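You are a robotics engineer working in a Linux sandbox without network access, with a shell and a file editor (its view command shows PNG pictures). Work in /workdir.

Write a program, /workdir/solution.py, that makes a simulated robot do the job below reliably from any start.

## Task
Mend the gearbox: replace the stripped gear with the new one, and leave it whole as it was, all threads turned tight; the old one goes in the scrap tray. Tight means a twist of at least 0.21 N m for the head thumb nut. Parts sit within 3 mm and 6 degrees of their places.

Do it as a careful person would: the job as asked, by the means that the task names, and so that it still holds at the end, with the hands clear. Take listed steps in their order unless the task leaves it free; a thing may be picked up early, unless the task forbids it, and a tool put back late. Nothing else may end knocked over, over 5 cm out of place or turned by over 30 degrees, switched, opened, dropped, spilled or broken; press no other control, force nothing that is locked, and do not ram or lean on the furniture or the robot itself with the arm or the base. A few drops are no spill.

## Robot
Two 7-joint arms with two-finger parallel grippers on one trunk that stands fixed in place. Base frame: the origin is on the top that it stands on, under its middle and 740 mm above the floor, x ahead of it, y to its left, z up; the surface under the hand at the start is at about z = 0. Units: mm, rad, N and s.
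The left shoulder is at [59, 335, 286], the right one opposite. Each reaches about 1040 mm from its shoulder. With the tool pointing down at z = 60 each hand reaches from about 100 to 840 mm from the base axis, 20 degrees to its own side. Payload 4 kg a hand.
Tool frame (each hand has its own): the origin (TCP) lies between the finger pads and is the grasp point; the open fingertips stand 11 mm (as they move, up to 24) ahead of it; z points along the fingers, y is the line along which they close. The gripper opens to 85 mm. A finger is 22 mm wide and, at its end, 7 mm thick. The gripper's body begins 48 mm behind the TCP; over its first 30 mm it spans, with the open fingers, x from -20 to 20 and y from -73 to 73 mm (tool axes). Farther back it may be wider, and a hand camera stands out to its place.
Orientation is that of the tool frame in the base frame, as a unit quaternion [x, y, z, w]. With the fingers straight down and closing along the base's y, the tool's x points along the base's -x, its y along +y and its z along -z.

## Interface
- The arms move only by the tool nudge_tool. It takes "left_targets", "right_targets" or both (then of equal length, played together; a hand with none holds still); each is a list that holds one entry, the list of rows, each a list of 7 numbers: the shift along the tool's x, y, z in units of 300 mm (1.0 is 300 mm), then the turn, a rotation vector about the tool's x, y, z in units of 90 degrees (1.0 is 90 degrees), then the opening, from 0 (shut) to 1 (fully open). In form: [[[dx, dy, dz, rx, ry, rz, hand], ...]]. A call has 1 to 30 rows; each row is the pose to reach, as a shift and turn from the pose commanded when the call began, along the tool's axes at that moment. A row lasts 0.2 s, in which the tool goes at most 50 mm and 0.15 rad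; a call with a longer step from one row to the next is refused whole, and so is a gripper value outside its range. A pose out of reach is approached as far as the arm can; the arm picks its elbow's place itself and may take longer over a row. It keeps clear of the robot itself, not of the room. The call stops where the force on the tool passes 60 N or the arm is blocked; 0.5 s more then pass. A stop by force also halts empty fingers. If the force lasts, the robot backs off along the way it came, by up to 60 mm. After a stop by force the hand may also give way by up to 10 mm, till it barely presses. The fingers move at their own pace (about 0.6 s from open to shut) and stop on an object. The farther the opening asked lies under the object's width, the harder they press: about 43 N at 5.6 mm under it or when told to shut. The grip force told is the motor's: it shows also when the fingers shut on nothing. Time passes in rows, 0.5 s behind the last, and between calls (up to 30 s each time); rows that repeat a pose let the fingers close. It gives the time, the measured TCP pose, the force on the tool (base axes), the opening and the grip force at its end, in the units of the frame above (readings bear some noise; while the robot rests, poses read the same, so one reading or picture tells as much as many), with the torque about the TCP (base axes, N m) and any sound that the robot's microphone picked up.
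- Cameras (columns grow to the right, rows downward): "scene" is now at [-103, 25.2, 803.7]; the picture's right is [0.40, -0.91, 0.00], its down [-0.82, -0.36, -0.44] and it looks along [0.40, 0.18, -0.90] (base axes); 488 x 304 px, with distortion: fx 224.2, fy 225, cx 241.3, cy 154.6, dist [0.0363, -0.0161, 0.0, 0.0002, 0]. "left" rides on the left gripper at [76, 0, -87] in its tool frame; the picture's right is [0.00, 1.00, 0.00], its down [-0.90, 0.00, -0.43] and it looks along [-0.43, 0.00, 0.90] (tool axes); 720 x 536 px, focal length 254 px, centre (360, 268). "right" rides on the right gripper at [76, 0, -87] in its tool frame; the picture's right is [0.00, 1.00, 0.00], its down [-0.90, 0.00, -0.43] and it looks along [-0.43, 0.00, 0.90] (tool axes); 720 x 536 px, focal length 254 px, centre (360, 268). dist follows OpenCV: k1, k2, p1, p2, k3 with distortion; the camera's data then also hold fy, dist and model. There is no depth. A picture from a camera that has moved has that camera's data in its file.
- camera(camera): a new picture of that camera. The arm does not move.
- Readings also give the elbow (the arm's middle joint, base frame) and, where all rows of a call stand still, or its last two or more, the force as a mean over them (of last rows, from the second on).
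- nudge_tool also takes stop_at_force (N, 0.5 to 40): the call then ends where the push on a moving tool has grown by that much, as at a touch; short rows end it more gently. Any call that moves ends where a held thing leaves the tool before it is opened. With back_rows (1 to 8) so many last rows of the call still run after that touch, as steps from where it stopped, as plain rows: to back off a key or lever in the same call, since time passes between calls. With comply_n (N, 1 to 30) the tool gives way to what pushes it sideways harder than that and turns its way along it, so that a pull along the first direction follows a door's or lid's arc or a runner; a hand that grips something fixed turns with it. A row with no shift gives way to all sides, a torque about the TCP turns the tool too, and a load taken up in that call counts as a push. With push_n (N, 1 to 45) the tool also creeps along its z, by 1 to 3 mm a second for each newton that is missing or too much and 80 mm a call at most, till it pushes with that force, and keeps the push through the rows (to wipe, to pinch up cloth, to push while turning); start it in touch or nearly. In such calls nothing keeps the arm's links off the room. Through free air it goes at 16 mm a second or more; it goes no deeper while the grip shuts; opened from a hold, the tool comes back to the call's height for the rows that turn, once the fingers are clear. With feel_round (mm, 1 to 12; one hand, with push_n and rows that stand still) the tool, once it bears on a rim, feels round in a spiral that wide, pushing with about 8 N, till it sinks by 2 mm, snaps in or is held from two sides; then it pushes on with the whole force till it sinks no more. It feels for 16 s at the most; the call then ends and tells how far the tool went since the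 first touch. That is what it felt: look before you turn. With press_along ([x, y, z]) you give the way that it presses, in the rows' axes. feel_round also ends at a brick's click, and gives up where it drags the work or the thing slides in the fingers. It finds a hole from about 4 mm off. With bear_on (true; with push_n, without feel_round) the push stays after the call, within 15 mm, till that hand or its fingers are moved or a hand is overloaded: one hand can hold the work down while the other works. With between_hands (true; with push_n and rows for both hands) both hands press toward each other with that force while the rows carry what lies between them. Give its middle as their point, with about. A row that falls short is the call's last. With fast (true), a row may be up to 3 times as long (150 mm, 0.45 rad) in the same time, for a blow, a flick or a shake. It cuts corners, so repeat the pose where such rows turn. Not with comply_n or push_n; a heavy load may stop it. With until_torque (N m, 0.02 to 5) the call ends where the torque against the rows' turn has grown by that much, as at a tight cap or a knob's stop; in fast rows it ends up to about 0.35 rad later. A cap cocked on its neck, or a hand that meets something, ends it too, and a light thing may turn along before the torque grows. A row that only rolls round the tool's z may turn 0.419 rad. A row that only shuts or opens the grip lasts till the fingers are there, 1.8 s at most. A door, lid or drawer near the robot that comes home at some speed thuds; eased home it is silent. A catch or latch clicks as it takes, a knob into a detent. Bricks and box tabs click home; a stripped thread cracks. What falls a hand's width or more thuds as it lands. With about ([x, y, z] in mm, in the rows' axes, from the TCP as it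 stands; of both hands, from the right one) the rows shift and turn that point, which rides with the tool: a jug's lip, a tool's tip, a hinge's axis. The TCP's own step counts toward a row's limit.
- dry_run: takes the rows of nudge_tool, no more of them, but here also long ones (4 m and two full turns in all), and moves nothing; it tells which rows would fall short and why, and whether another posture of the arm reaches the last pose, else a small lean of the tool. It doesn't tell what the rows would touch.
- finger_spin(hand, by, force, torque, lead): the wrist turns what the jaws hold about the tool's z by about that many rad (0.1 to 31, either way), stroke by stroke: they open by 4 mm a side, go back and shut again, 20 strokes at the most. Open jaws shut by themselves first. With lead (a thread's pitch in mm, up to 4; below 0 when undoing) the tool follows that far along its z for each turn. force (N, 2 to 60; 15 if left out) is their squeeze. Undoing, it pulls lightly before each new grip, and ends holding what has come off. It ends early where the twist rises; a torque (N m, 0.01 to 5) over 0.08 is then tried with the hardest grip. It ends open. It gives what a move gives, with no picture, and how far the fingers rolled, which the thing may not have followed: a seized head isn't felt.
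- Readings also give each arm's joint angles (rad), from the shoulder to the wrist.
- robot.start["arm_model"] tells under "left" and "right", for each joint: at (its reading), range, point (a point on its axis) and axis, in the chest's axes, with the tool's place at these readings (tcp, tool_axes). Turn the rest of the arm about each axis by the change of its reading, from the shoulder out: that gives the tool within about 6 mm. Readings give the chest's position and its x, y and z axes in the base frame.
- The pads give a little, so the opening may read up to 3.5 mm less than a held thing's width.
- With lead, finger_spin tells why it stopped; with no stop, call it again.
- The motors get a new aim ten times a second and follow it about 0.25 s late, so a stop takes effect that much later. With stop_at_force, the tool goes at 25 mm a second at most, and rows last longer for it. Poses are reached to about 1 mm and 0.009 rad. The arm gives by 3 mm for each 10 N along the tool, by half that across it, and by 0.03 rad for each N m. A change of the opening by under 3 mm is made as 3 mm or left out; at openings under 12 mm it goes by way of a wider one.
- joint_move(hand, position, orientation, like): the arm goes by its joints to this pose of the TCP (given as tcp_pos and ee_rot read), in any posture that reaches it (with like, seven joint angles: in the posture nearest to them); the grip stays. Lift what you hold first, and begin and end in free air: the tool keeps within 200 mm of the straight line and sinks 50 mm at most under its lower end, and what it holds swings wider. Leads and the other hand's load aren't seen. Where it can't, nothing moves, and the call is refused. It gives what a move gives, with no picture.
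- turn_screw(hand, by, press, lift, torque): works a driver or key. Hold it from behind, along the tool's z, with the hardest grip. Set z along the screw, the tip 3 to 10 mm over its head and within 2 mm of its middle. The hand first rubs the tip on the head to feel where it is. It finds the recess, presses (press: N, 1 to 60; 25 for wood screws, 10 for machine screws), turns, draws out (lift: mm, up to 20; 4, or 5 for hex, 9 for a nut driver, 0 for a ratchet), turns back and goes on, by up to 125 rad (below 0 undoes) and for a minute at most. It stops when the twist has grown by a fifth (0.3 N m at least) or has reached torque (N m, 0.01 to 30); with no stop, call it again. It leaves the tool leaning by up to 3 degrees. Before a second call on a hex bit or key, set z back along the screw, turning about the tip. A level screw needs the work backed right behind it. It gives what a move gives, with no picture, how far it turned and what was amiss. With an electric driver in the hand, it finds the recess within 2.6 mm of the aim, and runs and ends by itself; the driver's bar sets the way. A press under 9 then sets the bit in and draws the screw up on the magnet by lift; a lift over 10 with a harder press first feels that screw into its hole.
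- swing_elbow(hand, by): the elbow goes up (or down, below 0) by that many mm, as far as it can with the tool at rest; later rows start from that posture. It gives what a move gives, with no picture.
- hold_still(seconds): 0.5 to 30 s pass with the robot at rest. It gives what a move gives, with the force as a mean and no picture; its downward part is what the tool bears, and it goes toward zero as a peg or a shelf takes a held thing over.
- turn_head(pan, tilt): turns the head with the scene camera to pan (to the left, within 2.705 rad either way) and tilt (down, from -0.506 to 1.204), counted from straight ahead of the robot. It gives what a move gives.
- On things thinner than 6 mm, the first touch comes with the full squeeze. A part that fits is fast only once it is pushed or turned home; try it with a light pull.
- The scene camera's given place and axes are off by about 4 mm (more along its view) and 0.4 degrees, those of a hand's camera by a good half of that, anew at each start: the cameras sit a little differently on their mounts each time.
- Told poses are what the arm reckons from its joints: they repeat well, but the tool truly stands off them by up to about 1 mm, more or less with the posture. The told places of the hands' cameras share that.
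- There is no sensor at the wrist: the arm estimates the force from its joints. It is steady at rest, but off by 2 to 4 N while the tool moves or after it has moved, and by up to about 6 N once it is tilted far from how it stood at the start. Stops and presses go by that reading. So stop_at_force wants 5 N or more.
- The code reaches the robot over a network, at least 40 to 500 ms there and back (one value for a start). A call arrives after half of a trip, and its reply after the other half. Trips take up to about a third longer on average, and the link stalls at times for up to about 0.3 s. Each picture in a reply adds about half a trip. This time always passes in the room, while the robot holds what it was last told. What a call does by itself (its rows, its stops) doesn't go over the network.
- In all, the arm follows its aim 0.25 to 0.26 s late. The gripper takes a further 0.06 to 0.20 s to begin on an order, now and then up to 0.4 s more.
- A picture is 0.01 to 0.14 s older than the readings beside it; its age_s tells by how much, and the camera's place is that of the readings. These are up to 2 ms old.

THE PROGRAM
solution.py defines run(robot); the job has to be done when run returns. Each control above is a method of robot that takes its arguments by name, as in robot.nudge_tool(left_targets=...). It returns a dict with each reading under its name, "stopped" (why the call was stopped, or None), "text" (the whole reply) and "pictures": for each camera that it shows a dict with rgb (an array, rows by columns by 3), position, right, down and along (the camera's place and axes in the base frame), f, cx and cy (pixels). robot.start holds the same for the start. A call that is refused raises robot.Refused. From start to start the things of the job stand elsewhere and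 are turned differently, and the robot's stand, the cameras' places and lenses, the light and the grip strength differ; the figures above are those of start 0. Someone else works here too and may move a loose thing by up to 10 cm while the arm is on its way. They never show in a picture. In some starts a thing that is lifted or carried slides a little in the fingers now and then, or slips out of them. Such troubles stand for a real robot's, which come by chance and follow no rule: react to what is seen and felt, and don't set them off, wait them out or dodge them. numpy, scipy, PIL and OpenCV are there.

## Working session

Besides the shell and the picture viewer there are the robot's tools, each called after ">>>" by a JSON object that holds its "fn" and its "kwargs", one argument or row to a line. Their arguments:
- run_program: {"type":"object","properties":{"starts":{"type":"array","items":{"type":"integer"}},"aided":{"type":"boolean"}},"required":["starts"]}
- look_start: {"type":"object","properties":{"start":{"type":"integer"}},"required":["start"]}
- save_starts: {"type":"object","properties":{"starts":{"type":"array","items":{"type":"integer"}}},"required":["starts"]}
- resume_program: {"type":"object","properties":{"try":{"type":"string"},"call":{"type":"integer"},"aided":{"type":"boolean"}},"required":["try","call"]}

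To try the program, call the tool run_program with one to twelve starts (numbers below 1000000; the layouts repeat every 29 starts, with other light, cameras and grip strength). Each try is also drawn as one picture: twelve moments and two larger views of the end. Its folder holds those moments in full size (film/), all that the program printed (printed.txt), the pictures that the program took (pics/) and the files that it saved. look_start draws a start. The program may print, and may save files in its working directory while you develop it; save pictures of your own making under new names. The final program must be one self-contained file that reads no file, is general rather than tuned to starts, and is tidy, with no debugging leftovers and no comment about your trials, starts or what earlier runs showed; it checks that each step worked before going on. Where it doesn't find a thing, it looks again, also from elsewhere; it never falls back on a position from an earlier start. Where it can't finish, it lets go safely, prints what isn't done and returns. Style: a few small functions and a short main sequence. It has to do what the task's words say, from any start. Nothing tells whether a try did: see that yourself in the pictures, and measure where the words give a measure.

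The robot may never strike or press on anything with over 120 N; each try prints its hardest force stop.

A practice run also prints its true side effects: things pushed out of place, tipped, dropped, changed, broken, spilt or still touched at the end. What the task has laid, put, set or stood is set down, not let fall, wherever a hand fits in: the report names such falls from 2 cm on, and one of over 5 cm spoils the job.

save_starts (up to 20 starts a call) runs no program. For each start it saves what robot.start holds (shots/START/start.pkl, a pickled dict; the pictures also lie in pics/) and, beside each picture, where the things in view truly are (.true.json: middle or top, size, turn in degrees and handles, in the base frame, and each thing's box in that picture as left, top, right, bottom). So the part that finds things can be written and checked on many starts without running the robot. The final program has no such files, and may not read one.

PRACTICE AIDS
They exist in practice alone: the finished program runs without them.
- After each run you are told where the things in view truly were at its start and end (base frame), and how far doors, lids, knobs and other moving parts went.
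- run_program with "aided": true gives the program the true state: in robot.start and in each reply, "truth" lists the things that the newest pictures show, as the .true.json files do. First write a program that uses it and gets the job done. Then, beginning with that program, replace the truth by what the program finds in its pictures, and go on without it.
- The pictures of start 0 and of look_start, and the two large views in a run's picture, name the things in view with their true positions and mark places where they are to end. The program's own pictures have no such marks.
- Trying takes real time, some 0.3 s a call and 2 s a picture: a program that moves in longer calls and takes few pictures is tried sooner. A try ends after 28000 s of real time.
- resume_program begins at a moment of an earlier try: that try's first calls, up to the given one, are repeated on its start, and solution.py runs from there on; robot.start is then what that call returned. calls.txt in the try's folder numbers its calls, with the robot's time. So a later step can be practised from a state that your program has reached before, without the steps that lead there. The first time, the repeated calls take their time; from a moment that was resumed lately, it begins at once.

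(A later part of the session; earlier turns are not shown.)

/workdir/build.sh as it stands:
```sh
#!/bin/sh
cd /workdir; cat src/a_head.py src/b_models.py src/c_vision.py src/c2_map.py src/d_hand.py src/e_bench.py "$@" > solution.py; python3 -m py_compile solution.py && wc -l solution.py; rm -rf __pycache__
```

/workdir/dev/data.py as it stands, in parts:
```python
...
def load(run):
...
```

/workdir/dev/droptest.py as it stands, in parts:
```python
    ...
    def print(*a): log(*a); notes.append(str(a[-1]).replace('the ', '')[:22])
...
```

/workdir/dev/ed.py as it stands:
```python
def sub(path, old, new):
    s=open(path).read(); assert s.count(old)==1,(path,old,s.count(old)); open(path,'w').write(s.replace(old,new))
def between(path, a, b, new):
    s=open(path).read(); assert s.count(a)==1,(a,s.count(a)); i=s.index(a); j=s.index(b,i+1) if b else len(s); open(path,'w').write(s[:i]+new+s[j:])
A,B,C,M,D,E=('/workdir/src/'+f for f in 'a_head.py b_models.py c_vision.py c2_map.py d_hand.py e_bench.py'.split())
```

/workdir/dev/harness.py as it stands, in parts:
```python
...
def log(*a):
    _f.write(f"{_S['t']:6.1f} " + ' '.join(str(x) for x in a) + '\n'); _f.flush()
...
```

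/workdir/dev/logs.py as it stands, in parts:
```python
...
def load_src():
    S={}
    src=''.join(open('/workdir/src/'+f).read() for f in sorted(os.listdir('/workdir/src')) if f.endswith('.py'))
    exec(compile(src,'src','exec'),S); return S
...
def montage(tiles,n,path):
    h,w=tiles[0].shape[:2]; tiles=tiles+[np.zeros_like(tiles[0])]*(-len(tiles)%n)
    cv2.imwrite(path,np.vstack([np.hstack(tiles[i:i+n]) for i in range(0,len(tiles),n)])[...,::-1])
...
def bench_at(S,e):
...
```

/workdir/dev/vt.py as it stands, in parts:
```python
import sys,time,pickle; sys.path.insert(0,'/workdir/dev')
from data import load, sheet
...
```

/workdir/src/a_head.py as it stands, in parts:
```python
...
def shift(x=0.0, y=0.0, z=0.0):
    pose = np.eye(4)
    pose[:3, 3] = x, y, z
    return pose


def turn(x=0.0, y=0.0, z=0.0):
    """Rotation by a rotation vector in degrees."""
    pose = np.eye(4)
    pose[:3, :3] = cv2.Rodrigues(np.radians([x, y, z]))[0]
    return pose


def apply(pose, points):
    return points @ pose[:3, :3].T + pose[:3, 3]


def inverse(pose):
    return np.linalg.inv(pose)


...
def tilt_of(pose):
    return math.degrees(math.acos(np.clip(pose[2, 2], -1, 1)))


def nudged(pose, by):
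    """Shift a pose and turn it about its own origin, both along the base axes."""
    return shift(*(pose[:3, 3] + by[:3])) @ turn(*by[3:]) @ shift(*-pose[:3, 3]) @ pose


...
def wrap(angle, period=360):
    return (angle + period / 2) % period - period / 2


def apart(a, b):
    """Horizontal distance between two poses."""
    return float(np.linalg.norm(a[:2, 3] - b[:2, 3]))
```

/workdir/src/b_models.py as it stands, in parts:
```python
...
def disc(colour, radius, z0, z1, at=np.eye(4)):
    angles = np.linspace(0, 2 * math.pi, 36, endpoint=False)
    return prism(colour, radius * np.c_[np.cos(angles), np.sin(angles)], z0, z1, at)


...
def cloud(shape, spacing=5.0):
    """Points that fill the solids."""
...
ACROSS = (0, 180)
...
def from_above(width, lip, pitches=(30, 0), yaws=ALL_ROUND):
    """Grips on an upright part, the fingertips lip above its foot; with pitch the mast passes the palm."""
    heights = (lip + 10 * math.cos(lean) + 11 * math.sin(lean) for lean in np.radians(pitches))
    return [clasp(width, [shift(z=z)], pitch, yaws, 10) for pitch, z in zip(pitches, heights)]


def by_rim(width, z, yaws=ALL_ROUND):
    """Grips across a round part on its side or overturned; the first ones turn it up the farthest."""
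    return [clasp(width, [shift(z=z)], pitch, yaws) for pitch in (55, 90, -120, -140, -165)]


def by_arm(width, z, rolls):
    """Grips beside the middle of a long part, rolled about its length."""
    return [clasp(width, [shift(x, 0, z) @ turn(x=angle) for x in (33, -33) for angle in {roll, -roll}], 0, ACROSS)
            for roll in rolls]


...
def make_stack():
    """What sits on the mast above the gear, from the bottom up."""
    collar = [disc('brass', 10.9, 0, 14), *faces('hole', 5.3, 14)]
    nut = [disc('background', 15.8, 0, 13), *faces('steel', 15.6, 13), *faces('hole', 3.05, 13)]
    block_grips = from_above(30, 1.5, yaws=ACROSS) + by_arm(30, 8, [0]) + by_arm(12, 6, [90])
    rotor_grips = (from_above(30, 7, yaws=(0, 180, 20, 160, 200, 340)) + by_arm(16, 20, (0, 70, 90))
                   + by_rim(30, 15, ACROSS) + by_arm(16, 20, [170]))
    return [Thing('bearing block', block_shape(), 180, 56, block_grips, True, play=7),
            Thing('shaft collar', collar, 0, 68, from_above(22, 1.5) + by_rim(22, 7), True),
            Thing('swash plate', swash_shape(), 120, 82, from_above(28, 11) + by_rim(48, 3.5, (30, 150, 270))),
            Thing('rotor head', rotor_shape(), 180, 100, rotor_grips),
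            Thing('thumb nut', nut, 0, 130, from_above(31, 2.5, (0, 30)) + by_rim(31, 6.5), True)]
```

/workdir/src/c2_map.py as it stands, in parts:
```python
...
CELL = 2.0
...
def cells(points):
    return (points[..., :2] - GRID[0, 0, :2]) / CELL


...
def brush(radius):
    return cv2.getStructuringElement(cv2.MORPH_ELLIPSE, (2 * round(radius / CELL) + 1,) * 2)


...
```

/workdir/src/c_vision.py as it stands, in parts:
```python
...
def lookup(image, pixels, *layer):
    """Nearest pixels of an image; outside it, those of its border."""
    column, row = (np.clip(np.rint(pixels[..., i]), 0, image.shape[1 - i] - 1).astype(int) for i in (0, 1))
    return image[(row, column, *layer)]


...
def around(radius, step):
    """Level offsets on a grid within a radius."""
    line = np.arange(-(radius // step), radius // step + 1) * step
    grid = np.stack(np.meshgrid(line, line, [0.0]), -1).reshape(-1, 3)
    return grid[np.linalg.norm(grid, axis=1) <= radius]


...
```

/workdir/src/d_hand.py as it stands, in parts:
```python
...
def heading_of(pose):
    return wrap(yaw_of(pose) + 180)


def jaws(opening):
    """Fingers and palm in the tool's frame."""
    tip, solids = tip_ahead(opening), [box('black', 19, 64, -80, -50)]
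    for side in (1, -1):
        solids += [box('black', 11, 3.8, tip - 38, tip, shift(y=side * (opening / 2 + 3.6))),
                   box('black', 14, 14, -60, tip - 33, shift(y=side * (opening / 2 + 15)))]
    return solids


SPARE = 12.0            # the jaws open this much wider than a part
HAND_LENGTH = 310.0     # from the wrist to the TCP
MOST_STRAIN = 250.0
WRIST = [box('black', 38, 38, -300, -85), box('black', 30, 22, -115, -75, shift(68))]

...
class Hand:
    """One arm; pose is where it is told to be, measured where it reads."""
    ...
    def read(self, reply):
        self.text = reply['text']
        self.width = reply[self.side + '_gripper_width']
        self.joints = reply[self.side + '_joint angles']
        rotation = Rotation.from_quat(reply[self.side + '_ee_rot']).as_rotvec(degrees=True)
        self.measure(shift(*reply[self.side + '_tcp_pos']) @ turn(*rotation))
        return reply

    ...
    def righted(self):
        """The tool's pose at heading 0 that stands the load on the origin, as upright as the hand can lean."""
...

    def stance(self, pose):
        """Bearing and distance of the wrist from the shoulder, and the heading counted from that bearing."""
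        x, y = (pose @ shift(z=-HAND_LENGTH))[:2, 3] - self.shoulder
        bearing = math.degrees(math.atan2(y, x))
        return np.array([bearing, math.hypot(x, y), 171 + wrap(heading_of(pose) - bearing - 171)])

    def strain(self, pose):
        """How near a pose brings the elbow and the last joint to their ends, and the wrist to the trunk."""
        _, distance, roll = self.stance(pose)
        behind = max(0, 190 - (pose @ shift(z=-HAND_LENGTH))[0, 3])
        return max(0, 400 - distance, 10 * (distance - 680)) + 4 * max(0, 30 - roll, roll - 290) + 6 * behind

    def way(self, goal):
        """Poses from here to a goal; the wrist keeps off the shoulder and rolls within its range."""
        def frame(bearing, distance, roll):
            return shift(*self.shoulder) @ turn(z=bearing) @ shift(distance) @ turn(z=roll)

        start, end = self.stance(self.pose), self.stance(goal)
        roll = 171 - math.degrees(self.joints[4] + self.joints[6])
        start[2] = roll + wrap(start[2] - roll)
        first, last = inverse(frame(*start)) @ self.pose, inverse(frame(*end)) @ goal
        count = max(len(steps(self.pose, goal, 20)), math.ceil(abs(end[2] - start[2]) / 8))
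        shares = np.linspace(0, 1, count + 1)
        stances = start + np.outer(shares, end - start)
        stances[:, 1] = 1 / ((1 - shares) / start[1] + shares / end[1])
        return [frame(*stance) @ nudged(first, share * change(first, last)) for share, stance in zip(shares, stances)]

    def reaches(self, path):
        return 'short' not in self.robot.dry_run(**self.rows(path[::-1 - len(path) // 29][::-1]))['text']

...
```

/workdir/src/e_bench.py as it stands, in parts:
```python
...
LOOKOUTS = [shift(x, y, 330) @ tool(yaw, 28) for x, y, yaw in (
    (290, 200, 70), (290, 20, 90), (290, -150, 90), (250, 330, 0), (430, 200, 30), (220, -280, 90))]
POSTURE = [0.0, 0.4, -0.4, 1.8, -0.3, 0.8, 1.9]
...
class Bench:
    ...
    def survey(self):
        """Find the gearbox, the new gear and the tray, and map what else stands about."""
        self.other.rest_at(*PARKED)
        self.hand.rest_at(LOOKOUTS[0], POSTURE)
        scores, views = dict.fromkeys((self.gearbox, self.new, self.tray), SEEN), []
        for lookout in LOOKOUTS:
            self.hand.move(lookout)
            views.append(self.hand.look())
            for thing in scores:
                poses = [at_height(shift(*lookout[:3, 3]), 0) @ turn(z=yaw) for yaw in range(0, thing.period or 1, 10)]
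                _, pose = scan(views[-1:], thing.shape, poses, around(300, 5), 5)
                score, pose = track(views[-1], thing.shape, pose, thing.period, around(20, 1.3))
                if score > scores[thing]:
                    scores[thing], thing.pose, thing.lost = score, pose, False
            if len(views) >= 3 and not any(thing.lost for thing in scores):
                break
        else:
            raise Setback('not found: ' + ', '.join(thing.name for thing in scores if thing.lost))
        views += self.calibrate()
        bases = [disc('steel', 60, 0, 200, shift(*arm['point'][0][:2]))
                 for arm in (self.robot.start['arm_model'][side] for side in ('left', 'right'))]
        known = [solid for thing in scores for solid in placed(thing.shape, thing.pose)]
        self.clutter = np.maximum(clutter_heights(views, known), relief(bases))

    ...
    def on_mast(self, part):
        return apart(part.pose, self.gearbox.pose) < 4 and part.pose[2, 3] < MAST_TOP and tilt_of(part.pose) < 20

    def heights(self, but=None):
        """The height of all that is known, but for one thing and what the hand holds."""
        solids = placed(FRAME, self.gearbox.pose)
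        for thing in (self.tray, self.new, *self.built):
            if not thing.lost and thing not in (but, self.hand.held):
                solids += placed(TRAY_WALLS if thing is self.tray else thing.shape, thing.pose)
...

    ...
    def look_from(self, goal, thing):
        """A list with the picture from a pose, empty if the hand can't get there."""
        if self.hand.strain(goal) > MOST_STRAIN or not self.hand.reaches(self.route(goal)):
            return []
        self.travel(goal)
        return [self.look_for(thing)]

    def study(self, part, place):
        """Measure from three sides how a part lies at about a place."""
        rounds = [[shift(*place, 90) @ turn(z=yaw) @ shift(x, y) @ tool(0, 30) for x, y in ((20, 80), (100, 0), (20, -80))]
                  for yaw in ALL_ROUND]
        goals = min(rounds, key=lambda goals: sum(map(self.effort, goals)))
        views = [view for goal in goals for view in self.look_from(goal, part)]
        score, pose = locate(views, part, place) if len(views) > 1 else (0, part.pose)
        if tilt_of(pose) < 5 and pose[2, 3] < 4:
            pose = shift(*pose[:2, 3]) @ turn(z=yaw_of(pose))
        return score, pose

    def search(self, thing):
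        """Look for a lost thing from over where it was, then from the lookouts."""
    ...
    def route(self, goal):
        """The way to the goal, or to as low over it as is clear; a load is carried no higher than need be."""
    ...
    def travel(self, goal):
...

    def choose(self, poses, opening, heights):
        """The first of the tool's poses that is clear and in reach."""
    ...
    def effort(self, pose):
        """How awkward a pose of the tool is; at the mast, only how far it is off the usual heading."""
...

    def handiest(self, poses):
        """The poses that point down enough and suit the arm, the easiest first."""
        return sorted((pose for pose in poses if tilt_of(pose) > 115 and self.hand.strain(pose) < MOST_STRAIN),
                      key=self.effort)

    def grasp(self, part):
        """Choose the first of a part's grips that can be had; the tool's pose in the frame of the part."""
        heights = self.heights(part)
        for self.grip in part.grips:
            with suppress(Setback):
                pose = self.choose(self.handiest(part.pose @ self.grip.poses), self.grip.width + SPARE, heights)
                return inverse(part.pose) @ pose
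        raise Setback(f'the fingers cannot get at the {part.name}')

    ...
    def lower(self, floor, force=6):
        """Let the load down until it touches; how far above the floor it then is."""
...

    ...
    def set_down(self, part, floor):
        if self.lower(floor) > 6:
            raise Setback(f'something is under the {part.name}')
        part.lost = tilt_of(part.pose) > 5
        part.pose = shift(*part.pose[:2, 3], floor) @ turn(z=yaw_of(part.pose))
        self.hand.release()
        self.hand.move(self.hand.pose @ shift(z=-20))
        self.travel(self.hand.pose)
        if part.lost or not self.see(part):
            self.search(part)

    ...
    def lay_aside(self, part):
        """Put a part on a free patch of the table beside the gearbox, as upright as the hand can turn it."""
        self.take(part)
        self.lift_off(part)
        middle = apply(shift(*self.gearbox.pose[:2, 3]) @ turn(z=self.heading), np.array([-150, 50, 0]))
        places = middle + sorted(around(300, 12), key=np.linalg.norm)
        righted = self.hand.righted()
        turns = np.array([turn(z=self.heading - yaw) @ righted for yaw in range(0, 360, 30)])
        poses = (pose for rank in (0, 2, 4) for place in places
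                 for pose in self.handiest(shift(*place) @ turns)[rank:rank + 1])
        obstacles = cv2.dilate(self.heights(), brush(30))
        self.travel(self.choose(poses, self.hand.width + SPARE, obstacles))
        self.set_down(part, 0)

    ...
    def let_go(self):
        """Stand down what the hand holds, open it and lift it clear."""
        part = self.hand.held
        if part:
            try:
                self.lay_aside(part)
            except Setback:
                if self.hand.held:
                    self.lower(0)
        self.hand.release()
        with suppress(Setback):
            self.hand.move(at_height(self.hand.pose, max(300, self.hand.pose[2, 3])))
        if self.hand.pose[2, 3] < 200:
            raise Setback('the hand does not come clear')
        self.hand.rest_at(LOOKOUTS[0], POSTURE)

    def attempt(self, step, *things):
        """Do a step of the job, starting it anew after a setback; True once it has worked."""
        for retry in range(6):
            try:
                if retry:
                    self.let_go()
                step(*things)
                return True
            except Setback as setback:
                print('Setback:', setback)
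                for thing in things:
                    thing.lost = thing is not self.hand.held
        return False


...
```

View /workdir/m.png

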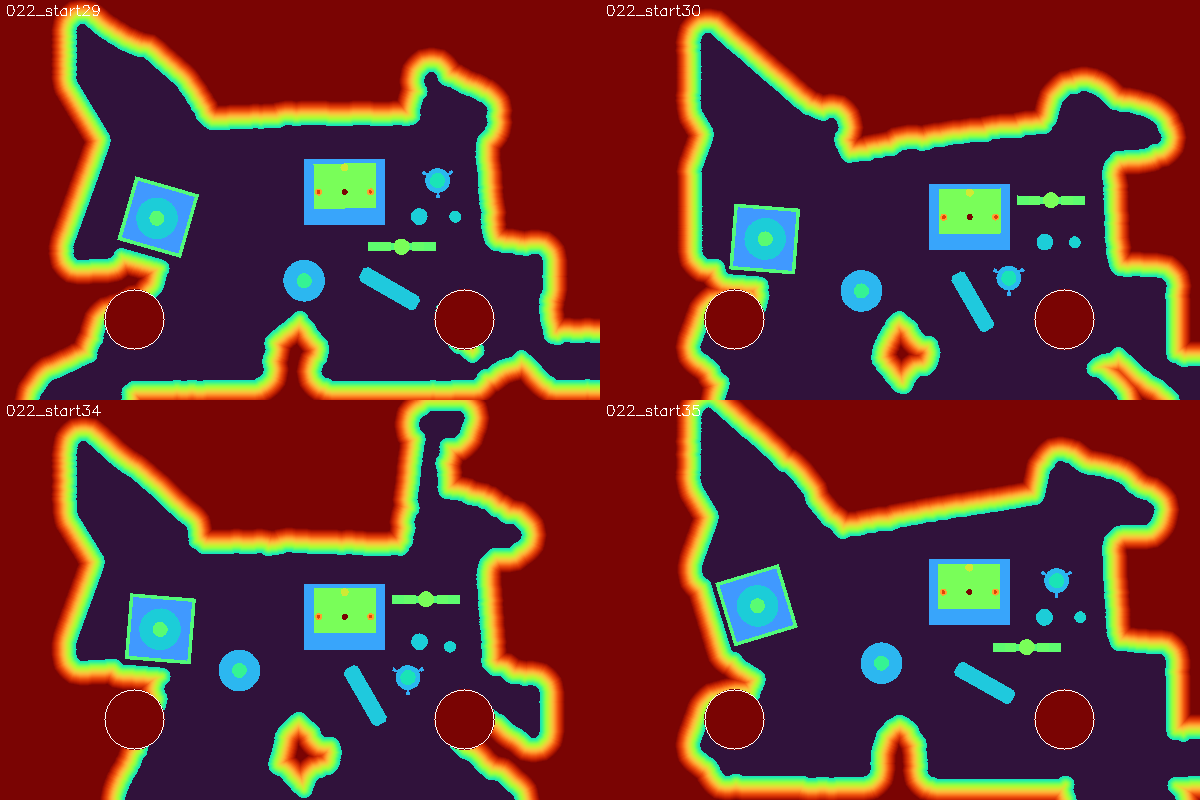

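```bash
cd /workdir; python3 - <<'EOF'
exec(open('/workdir/dev/ed.py').read())
between(D,"    def stance(self, pose):","    def way(self",'''    def stance(self, pose):
        """Bearing and distance of the wrist from the shoulder, and the heading counted from that bearing."""
        x, y = wrist_of(pose)[:2] - self.shoulder
        bearing = math.degrees(math.atan2(y, x))
        return np.array([bearing, math.hypot(x, y), 171 + wrap(heading_of(pose) - bearing - 171)])

    def strain(self, pose):
        """How near a pose brings the elbow and the last joint to their ends, and the wrist to the trunk."""
        _, distance, roll = self.stance(pose)
        return (max(0, 400 - distance, 10 * (distance - 680)) + 4 * max(0, 30 - roll, roll - 290)
                + 6 * max(0, 150 - wrist_of(pose)[0]))

''')
sub(D,'''def jaws(opening):''','''def wrist_of(pose):
    return pose[:3, 3] - 310 * pose[:3, 2]


def jaws(opening):''')
sub(D,"SPARE = 12.0            # the jaws open this much wider than a part\nHAND_LENGTH = 310.0     # from the wrist to the TCP\nMOST_STRAIN = 250.0\n","SPARE = 12.0    # the jaws open this much wider than a part\n")
between(E,"    def handiest(self, poses):","    def grasp(self",'''    def allowed(self, pose):
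        """True where the tool points down, the arm is at ease and the wrist keeps off what stands behind the gearbox."""
        return tilt_of(pose) > 115 and self.hand.strain(pose) < 250 and wrist_of(pose)[0] < self.gearbox.pose[0, 3] + 185

    def handiest(self, poses):
        return sorted(filter(self.allowed, poses), key=self.effort)

    def parking(self):
        """The tool's poses that stand its load on the table; those near the gearbox with room about them first."""
        room = CELL * cv2.distanceTransform(np.uint8(self.clutter == 0), cv2.DIST_L2, 5)
        wanted = 100 + np.abs(cloud(self.hand.held.shape)).max()

        def cost(pose):
            cramped = max(0, wanted - lookup(room, cells(pose[:3, 3])))
            return self.effort(pose) + apart(pose, self.gearbox.pose) + 3 * cramped

        turns = np.array([turn(z=self.heading + yaw) for yaw in range(0, 360, 30)]) @ self.hand.righted()
        places = self.gearbox.pose[:3, 3] + around(320, 16)
        return sorted(filter(self.allowed, np.concatenate([shift(*place) @ turns for place in places])), key=cost)

''')
between(E,"        middle = apply(shift(*self.gearbox.pose","        self.set_down(part, 0)",'''        obstacles = cv2.dilate(self.heights(), brush(36))
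        self.travel(self.choose(self.parking(), self.hand.width + SPARE, obstacles))
''')
sub(E,"if self.hand.strain(goal) > MOST_STRAIN or not self.hand.reaches(self.route(goal)):","if not (self.allowed(goal) and self.hand.reaches(self.route(goal))):")
sub(E,"goals = min(rounds, key=lambda goals: sum(map(self.effort, goals)))","goals = min(rounds, key=lambda goals: sum(self.effort(goal) if self.allowed(goal) else 1000 for goal in goals))")
sub(E,"(250, 330, 0), (430, 200, 30), (220, -280, 90))]","(270, 330, 30), (380, 150, 90), (220, -280, 90))]")
sub(E,"disc('steel', 60, 0, 200, shift(*arm['point'][0][:2]))","disc('steel', 64, 0, 60, shift(*arm['point'][0][:2]))")
sub(E,"if self.lower(floor) > 6:","if self.lower(floor) > 10:")
sub(E,"""                if self.hand.held:
                    self.lower(0)
""","""                if self.hand.held:
                    self.lower(0)
                part.lost = True
""")
EOF
cat > /tmp/m2.py <<'EOF'
import sys,time; sys.path.insert(0,'/workdir/dev')
from logs import *
from multiprocessing import Pool
S=load_src(); globals().update({k:v for k,v in S.items() if k not in globals()})
def job(f):
    L,cl=pickle.load(open(f,'rb'))
    e=next(e for e in L if 'see' in e['by']); cl=cl.copy()
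    for y in (330,-330): cv2.circle(cl,(80,(y+600)//2),32,60,-1)
    e['clutter']=cl
    b,T=bench_at(S,e); h=b.hand=Hand.__new__(Hand); h.shoulder=np.array([59,335.]); h.reaches=lambda p:True; b.route=lambda p:[]; b.heading=90; out=[]
    for part in reversed(b.stack):
        g=b.handiest(part.pose@part.grips[0].poses)[0]; h.held=part; h.offset=inverse(g)@part.pose; h.width=part.grips[0].width; t=time.time()
        p=b.choose(b.parking(),h.width+SPARE,cv2.dilate(b.heights(),brush(36))); part.pose=p@h.offset; h.held=None
        out.append(f"{part.name[:2]} {part.pose[0,3]:.0f},{part.pose[1,3]:.0f} h{heading_of(p):.0f} s{h.strain(p):.0f}")
    h=b.heights()
    im=cv2.applyColorMap(np.clip(h*2.5+(h>0)*40,0,255).astype(np.uint8),cv2.COLORMAP_TURBO)[...,::-1].copy()
    im=np.ascontiguousarray(np.rot90(im[::-1],1)[80:370,70:560]); im=cv2.resize(im,None,fx=0.66,fy=0.66,interpolation=cv2.INTER_AREA)
    cv2.putText(im,f.split('/')[-2],(5,15),0,0.5,(255,255,255),1)
    return im,f.split('/')[-2][-2:]+' '+' | '.join(out)+f' {time.time()-t:.0f}s'
fs=[f for p in sys.argv[1:] for f in sorted(glob.glob(f'/workdir/runs/{p}/log.pkl'))][:20]
with Pool(2) as P: R=P.map(job,fs,1)
for _,l in R: print(l)
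montage([r[0] for r in R],4,'/workdir/m.png')
EOF
OMP_NUM_THREADS=1 timeout 550 python3 /tmp/m2.py '027_*' '025_*'
```

```text
82 th 314,-234 h90 s0 | ro 266,54 h30 s0 | sw 170,-154 h60 s2 | sh 170,-58 h30 s0 | be 266,150 h0 s13 2s
83 th 265,-234 h90 s0 | ro 121,-154 h30 s0 | sw 345,-250 h120 s0 | sh 185,-234 h60 s0 | be 233,182 h0 s54 3s
84 th 265,-285 h90 s0 | ro 233,3 h30 s0 | sw 121,-157 h60 s20 | sh 329,-317 h120 s0 | be -7,-173 h0 s0 3s
85 th 314,-234 h90 s0 | ro 170,-154 h60 s2 | sw 410,-234 h90 s0 | sh 346,38 h60 s0 | be 234,-266 h120 s0 3s
86 th 314,-234 h90 s0 | ro 218,54 h0 s0 | sw 170,-154 h60 s1 | sh 186,-42 h30 s1 | be 218,-266 h60 s0 2s
87 th 316,-235 h90 s0 | ro 268,53 h30 s0 | sw 172,-155 h60 s1 | sh 236,-235 h60 s0 | be 188,117 h0 s37 2s
88 th 265,-284 h90 s0 | ro 217,4 h30 s11 | sw 121,-156 h60 s21 | sh 329,-300 h150 s0 | be 249,132 h0 s0 2s
89 th 316,-232 h90 s0 | ro 172,-152 h60 s2 | sw 220,-232 h60 s0 | sh 284,72 h30 s0 | be 236,168 h0 s37 3s
58 th 315,-234 h90 s0 | ro 267,54 h30 s0 | sw 171,-154 h60 s2 | sh 235,-234 h60 s0 | be 187,118 h0 s38 2s
59 th 264,-284 h90 s0 | ro 216,4 h30 s11 | sw 120,-156 h60 s21 | sh 328,-300 h150 s0 | be 248,132 h0 s0 2s
60 th 172,-90 h90 s0 | ro 188,-170 h-30 s0 | sw 300,-250 h90 s0 | sh 284,70 h30 s0 | be 236,166 h0 s36 3s
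61 th 315,-235 h90 s0 | ro 219,69 h0 s0 | sw 171,-155 h60 s1 | sh 235,-235 h60 s0 | be 235,165 h0 s36 2s
62 th 171,-90 h90 s0 | ro 251,54 h30 s13 | sw 251,-234 h60 s0 | sh 347,-250 h90 s0 | be 443,-218 h90 s0 2s
63 th 264,-234 h90 s0 | ro 120,-154 h30 s0 | sw 248,70 h0 s0 | sh 184,-234 h60 s0 | be -8,-154 h30 s105 4s
64 th 171,-140 h90 s0 | ro 267,4 h30 s0 | sw 251,-284 h60 s0 | sh 187,-204 h90 s1 | be 251,132 h0 s0 2s
65 th 265,-284 h90 s0 | ro 265,4 h30 s0 | sw 121,-156 h60 s21 | sh 345,-284 h120 s0 | be -7,-172 h0 s0 3s
66 th 265,-284 h90 s0 | ro 105,-140 h0 s0 | sw 345,4 h-150 s0 | sh 153,-44 h0 s0 | be 377,-332 h150 s0 4s
67 th 265,-284 h90 s0 | ro 105,-140 h0 s0 | sw 361,-284 h90 s0 | sh 153,-44 h0 s0 | be 121,132 h0 s98 4s
68 th 315,-234 h90 s0 | ro 171,-154 h60 s1 | sw 219,-234 h60 s0 | sh 187,-26 h30 s12 | be 59,-154 h30 s0 3s
69 th 315,-285 h90 s0 | ro 315,3 h30 s0 | sw 171,-157 h60 s0 | sh 235,-285 h60 s0 | be 315,115 h30 s0 2s
```

View /workdir/m.png

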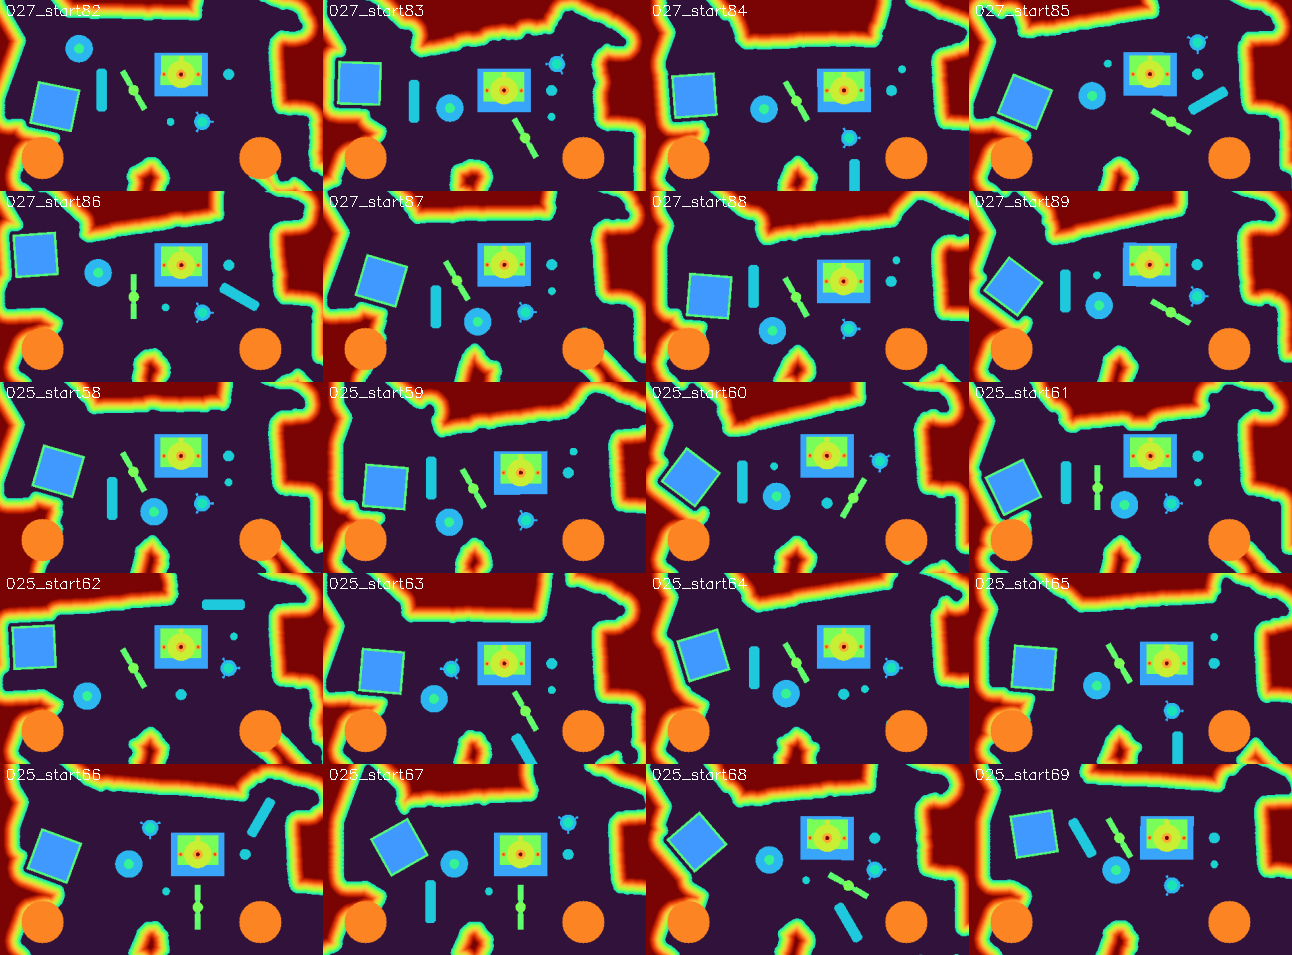

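```bash
cd /workdir; cat > /tmp/m3.py <<'EOF'
import sys; sys.path.insert(0,'/workdir/dev')
from logs import *
n=0
for f in sorted(glob.glob('/workdir/runs/0[12][0-9]_*/log.pkl')):
    if f.split('/')[-2][:3] in('023','024','025','026','027'): continue
    try: L=pickle.load(open(f,'rb')); L=L[0] if isinstance(L,tuple) else L
    except Exception: continue
    last={}; n+=1; ev=[]
    for e in L:
        if not isinstance(e,dict): break
        for t in e.get('truth',[]):
            if 'centre' not in t: continue
            c=np.array(t['centre']); p=last.get(t['name']); last[t['name']]=(c,t.get('yaw',0))
            if p is not None and 15<np.linalg.norm((c-p[0])[:2])<125 and abs(c[2]-p[0][2])<3 and 'shirt' not in t['name']: ev.append(f"{t['name'][:9]} {(c-p[0])[:2].astype(int)} r{t.get('yaw',0)-p[1]:.0f} @{e['t']:.0f}")
    if ev: print(f.split('/')[-2],ev[:3])
print(n)
EOF
python3 /tmp/m3.py
```

```text
021_start29 ['head thum [43 40] r8 @312', 'rotor hea [-1 18] r3 @334']
021_start30 ['swash pla [ 4 55] r-13 @385']
52
```

```bash
cd /workdir; cat > /tmp/m4.py <<'EOF'
import sys,time; sys.path.insert(0,'/workdir/dev')
from logs import *
from multiprocessing import Pool
S=load_src(); globals().update({k:v for k,v in S.items() if k not in globals()})
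POL={
'old':(30,lambda b,p,part:1000*(b.effort(p)>b.hand.strain(p)+1)*0+3*b.effort(p)+np.hypot(*(p[:2,3]-b.gearbox.pose[:2,3]-(-50,-150)))),
'x0':(30,lambda b,p,part:b.effort(p)+np.hypot(*(p[:2,3]-b.gearbox.pose[:2,3]-(0,-150)))+2*max(0,200-p[0,3])),
'split':(30,lambda b,p,part:b.effort(p)+np.hypot(*(p[:2,3]-b.gearbox.pose[:2,3]-((0,-160) if part.period==180 else (-130,0))))),
'split2':(30,lambda b,p,part:b.effort(p)+np.hypot(*(p[:2,3]-b.gearbox.pose[:2,3]-((50,-160) if part.period==180 else (-100,60))))),
}
def job(a):
    f,pol=a; margin,cost=POL[pol]; rng=np.random.default_rng(1)
    L,cl=pickle.load(open(f,'rb'))
    e=next(e for e in L if 'see' in e['by']); cl=cl.copy()
    for y in (330,-330): cv2.circle(cl,(80,(y+600)//2),32,60,-1)
    e['clutter']=cl
    b,T=bench_at(S,e); h=b.hand=Hand.__new__(Hand); h.shoulder=np.array([59,335.]); h.reaches=lambda p:h.stance(p[-1])[1]>230 and 5<h.stance(p[-1])[2]<335; b.route=lambda p:[]; b.heading=90; out=[]
    for part in reversed(b.stack):
        g=b.handiest(part.pose@part.grips[0].poses)[0]; h.held=part; h.offset=inverse(g)@part.pose; h.width=part.grips[0].width; t=time.time()
        p=b.choose(sorted(b.parking(),key=lambda p:cost(b,p,part)),h.width+SPARE,cv2.dilate(b.heights(),brush(margin))); part.pose=p@h.offset; h.held=None
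        out.append(f"{part.name[:2]} {part.pose[0,3]:.0f},{part.pose[1,3]:.0f} h{heading_of(p):.0f}")
    hh=b.heights(); b.old.lost=True; b.new.pose=b.gearbox.pose@shift(z=32); bad={}
    for y in (330,-330): cv2.circle(b.clutter,(80,(y+600)//2),30,200,-1)
    for part in b.stack:
        p0=part.pose; H=cv2.dilate(b.heights(part),brush(5)); pts=cloud(part.shape); n=k=0
        while n<20:
            a,r=rng.uniform(0,6.28),rng.uniform(40,100); part.pose=nudged(p0,np.array([r*np.cos(a),r*np.sin(a),0,0,0,rng.uniform(-15,15)]))
            if lookup(H,cells(apply(part.pose,pts))).max()>0: continue
            n+=1
            try: b.grasp(part)
            except Setback: k+=1
        bad[part.name[:2]]=k; part.pose=b.gearbox.pose@shift(z=part.seat)
    im=cv2.applyColorMap(np.clip(hh*2.5+(hh>0)*40,0,255).astype(np.uint8),cv2.COLORMAP_TURBO)[...,::-1].copy()
    im=np.ascontiguousarray(np.rot90(im[::-1],1)[80:370,70:560]); im=cv2.resize(im,None,fx=0.5,fy=0.5,interpolation=cv2.INTER_AREA)
    cv2.putText(im,f.split('/')[-2][-2:]+pol,(5,15),0,0.5,(255,255,255),1)
    return im,pol,bad
fs=sorted(glob.glob(f'/workdir/runs/027_*/log.pkl'))[:3]+sorted(glob.glob(f'/workdir/runs/025_*/log.pkl'))[4:12]
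pols=sys.argv[1:] or list(POL)
with Pool(2) as P: R=P.map(job,[(f,p) for p in pols for f in fs],1)
for p in pols: print(p,{k:sum(r[2][k] for r in R if r[1]==p) for k in R[0][2]},'of',20*len(fs))
montage([r[0] for p in pols for r in [r for r in R if r[1]==p][1::2]],5,'/workdir/m.png')
EOF
OMP_NUM_THREADS=1 timeout 570 python3 /tmp/m4.py
```

```text
old {'be': 28, 'sh': 20, 'sw': 27, 'ro': 1, 'th': 5} of 220
x0 {'be': 24, 'sh': 19, 'sw': 4, 'ro': 10, 'th': 1} of 220
split {'be': 41, 'sh': 3, 'sw': 1, 'ro': 5, 'th': 0} of 220
split2 {'be': 29, 'sh': 1, 'sw': 0, 'ro': 1, 'th': 0} of 220
```

View /workdir/m.png

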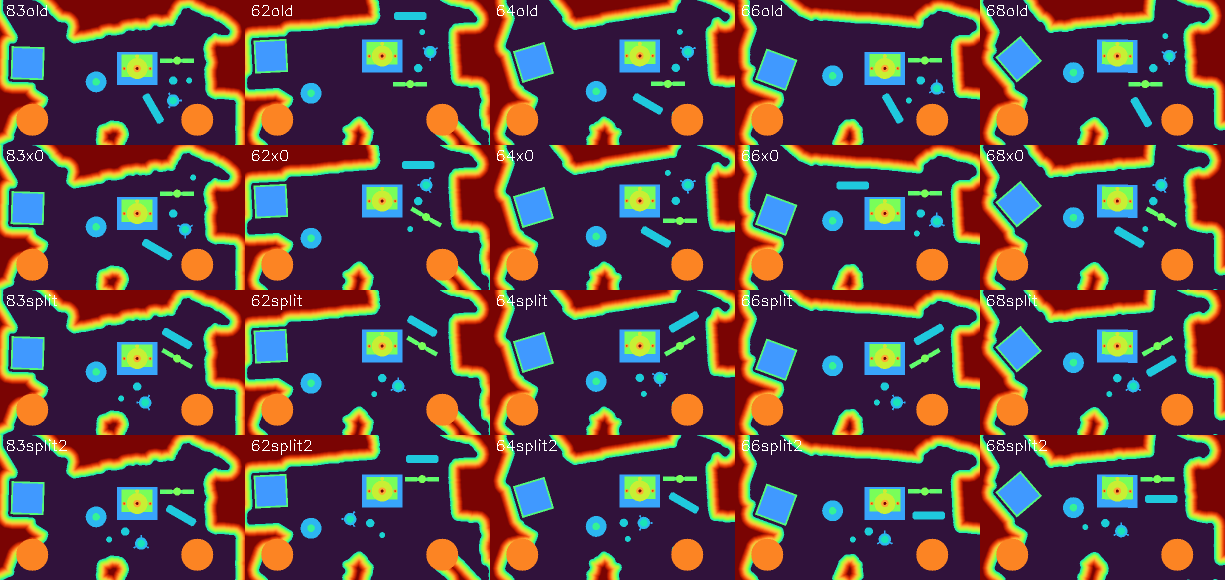

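```bash
cd /workdir; python3 - <<'EOF'
exec(open('/workdir/dev/ed.py').read())
between(E,"    def parking(self):","    def grasp(self",'''    def parking(self, part):
        """The tool's poses that stand a part on the table, the best first: long parts beside the gearbox, others before it."""
        best = shift(*((50, -160) if part.period == 180 else (-100, 60))) @ self.gearbox.pose
        turns = np.array([turn(z=self.heading + yaw) for yaw in range(0, 360, 30)]) @ self.hand.righted()
        poses = np.concatenate([shift(*place) @ turns for place in self.gearbox.pose[:3, 3] + around(320, 16)])
        return sorted(filter(self.allowed, poses), key=lambda pose: self.effort(pose) + apart(pose, best))

''')
sub(E,"self.choose(self.parking(), ","self.choose(self.parking(part), ")
between(B,"    block_grips = from_above","    rotor_grips","""    block_grips = from_above(30, 1.5, yaws=ACROSS) + by_arm(30, 8, [0]) + by_arm(30, 12.5, [0]) + by_arm(12, 6, [90])
""")
sub(B,"from_above(22, 1.5) + by_rim(22, 7)","from_above(22, 1.5) + from_above(22, 6.5) + by_rim(22, 7)")
sub(B,"from_above(31, 2.5, (0, 30)) + by_rim(31, 6.5)","from_above(31, 2.5, (0, 30)) + from_above(31, 6.5) + by_rim(31, 6.5)")
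s=open('/tmp/m4.py').read()
s=s.replace("b.parking()","b.parking(part)").replace("POL={","C2=lambda b,p,part:0\nPOL={'m30':(30,C2),'m36':(36,C2),'m44':(44,C2),")
open('/tmp/m4.py','w').write(s)
EOF
OMP_NUM_THREADS=1 timeout 570 python3 /tmp/m4.py m30 m36 m44
```

```text
m30 {'be': 26, 'sh': 0, 'sw': 0, 'ro': 1, 'th': 0} of 220
m36 {'be': 35, 'sh': 17, 'sw': 0, 'ro': 1, 'th': 0} of 220
m44 {'be': 49, 'sh': 8, 'sw': 1, 'ro': 7, 'th': 0} of 220
```

View /workdir/m.png

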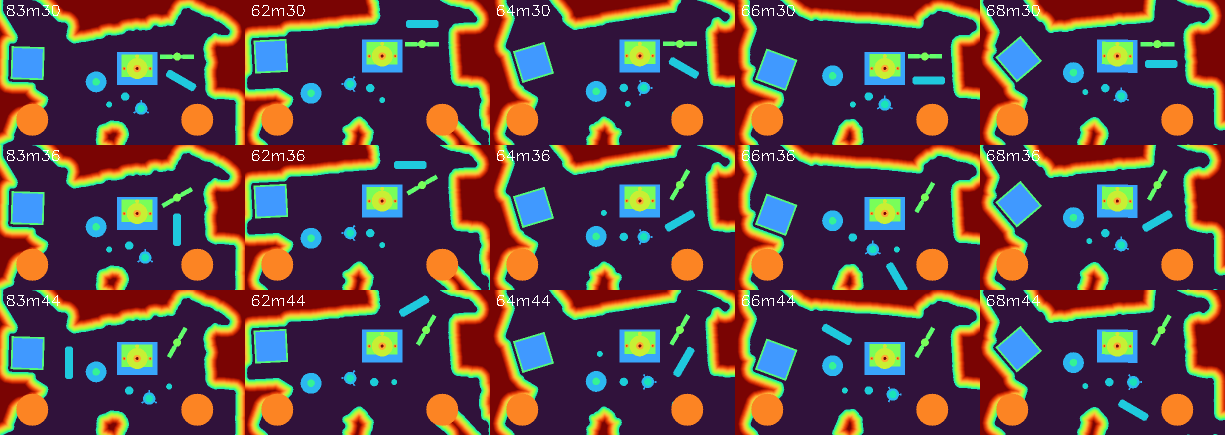

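```bash
cd /workdir; python3 - <<'EOF'
exec(open('/workdir/dev/ed.py').read())
sub(E,"brush(36)","brush(30)")
sub(E,'''    def attempt(self, step, *things):''','''    def make_room(self, part):
        """Move the loose parts that lie close to one that gives trouble."""
        self.search(part)
        for other in (self.new, *self.stack):
            if other is not part and not (other.lost or self.on_mast(other)) and apart(other.pose, part.pose) < 90:
                self.lay_aside(other)

    def attempt(self, step, *things):''')
sub(E,'''                    self.let_go()
                step(*things)''','''                    self.let_go()
                if retry == 2 and things:
                    self.make_room(*things)
                step(*things)''')
EOF
./build.sh && OMP_NUM_THREADS=1 timeout 300 python3 dev/mock.py; ./build.sh dev/harness.py
```

```text
1140 solution.py
The gearbox is mended.
t 277 [('stripp', [-50.0, 372.0, -28.0, 0.0, 0.0, -45.0]), ('bearin', [-0.0, -0.0, 0.0, 0.0, 0.0, 0.0]), ('shaft ', [-0.0, -0.0, 0.0, 0.0, 0.0, 0.0]), ('swash ', [-0.0, -0.0, 0.0, 0.0, 0.0, -0.0]), ('rotor ', [-0.0, -0.0, 0.0, 0.0, 0.0, 0.0]), ('thumb ', [-0.0, 0.0, -6.0, 0.0, 0.0, 0.0]), ('new ge', [-0.0, -0.0, 0.0, -0.0, -0.0, -165.0])]
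1220 solution.py
```

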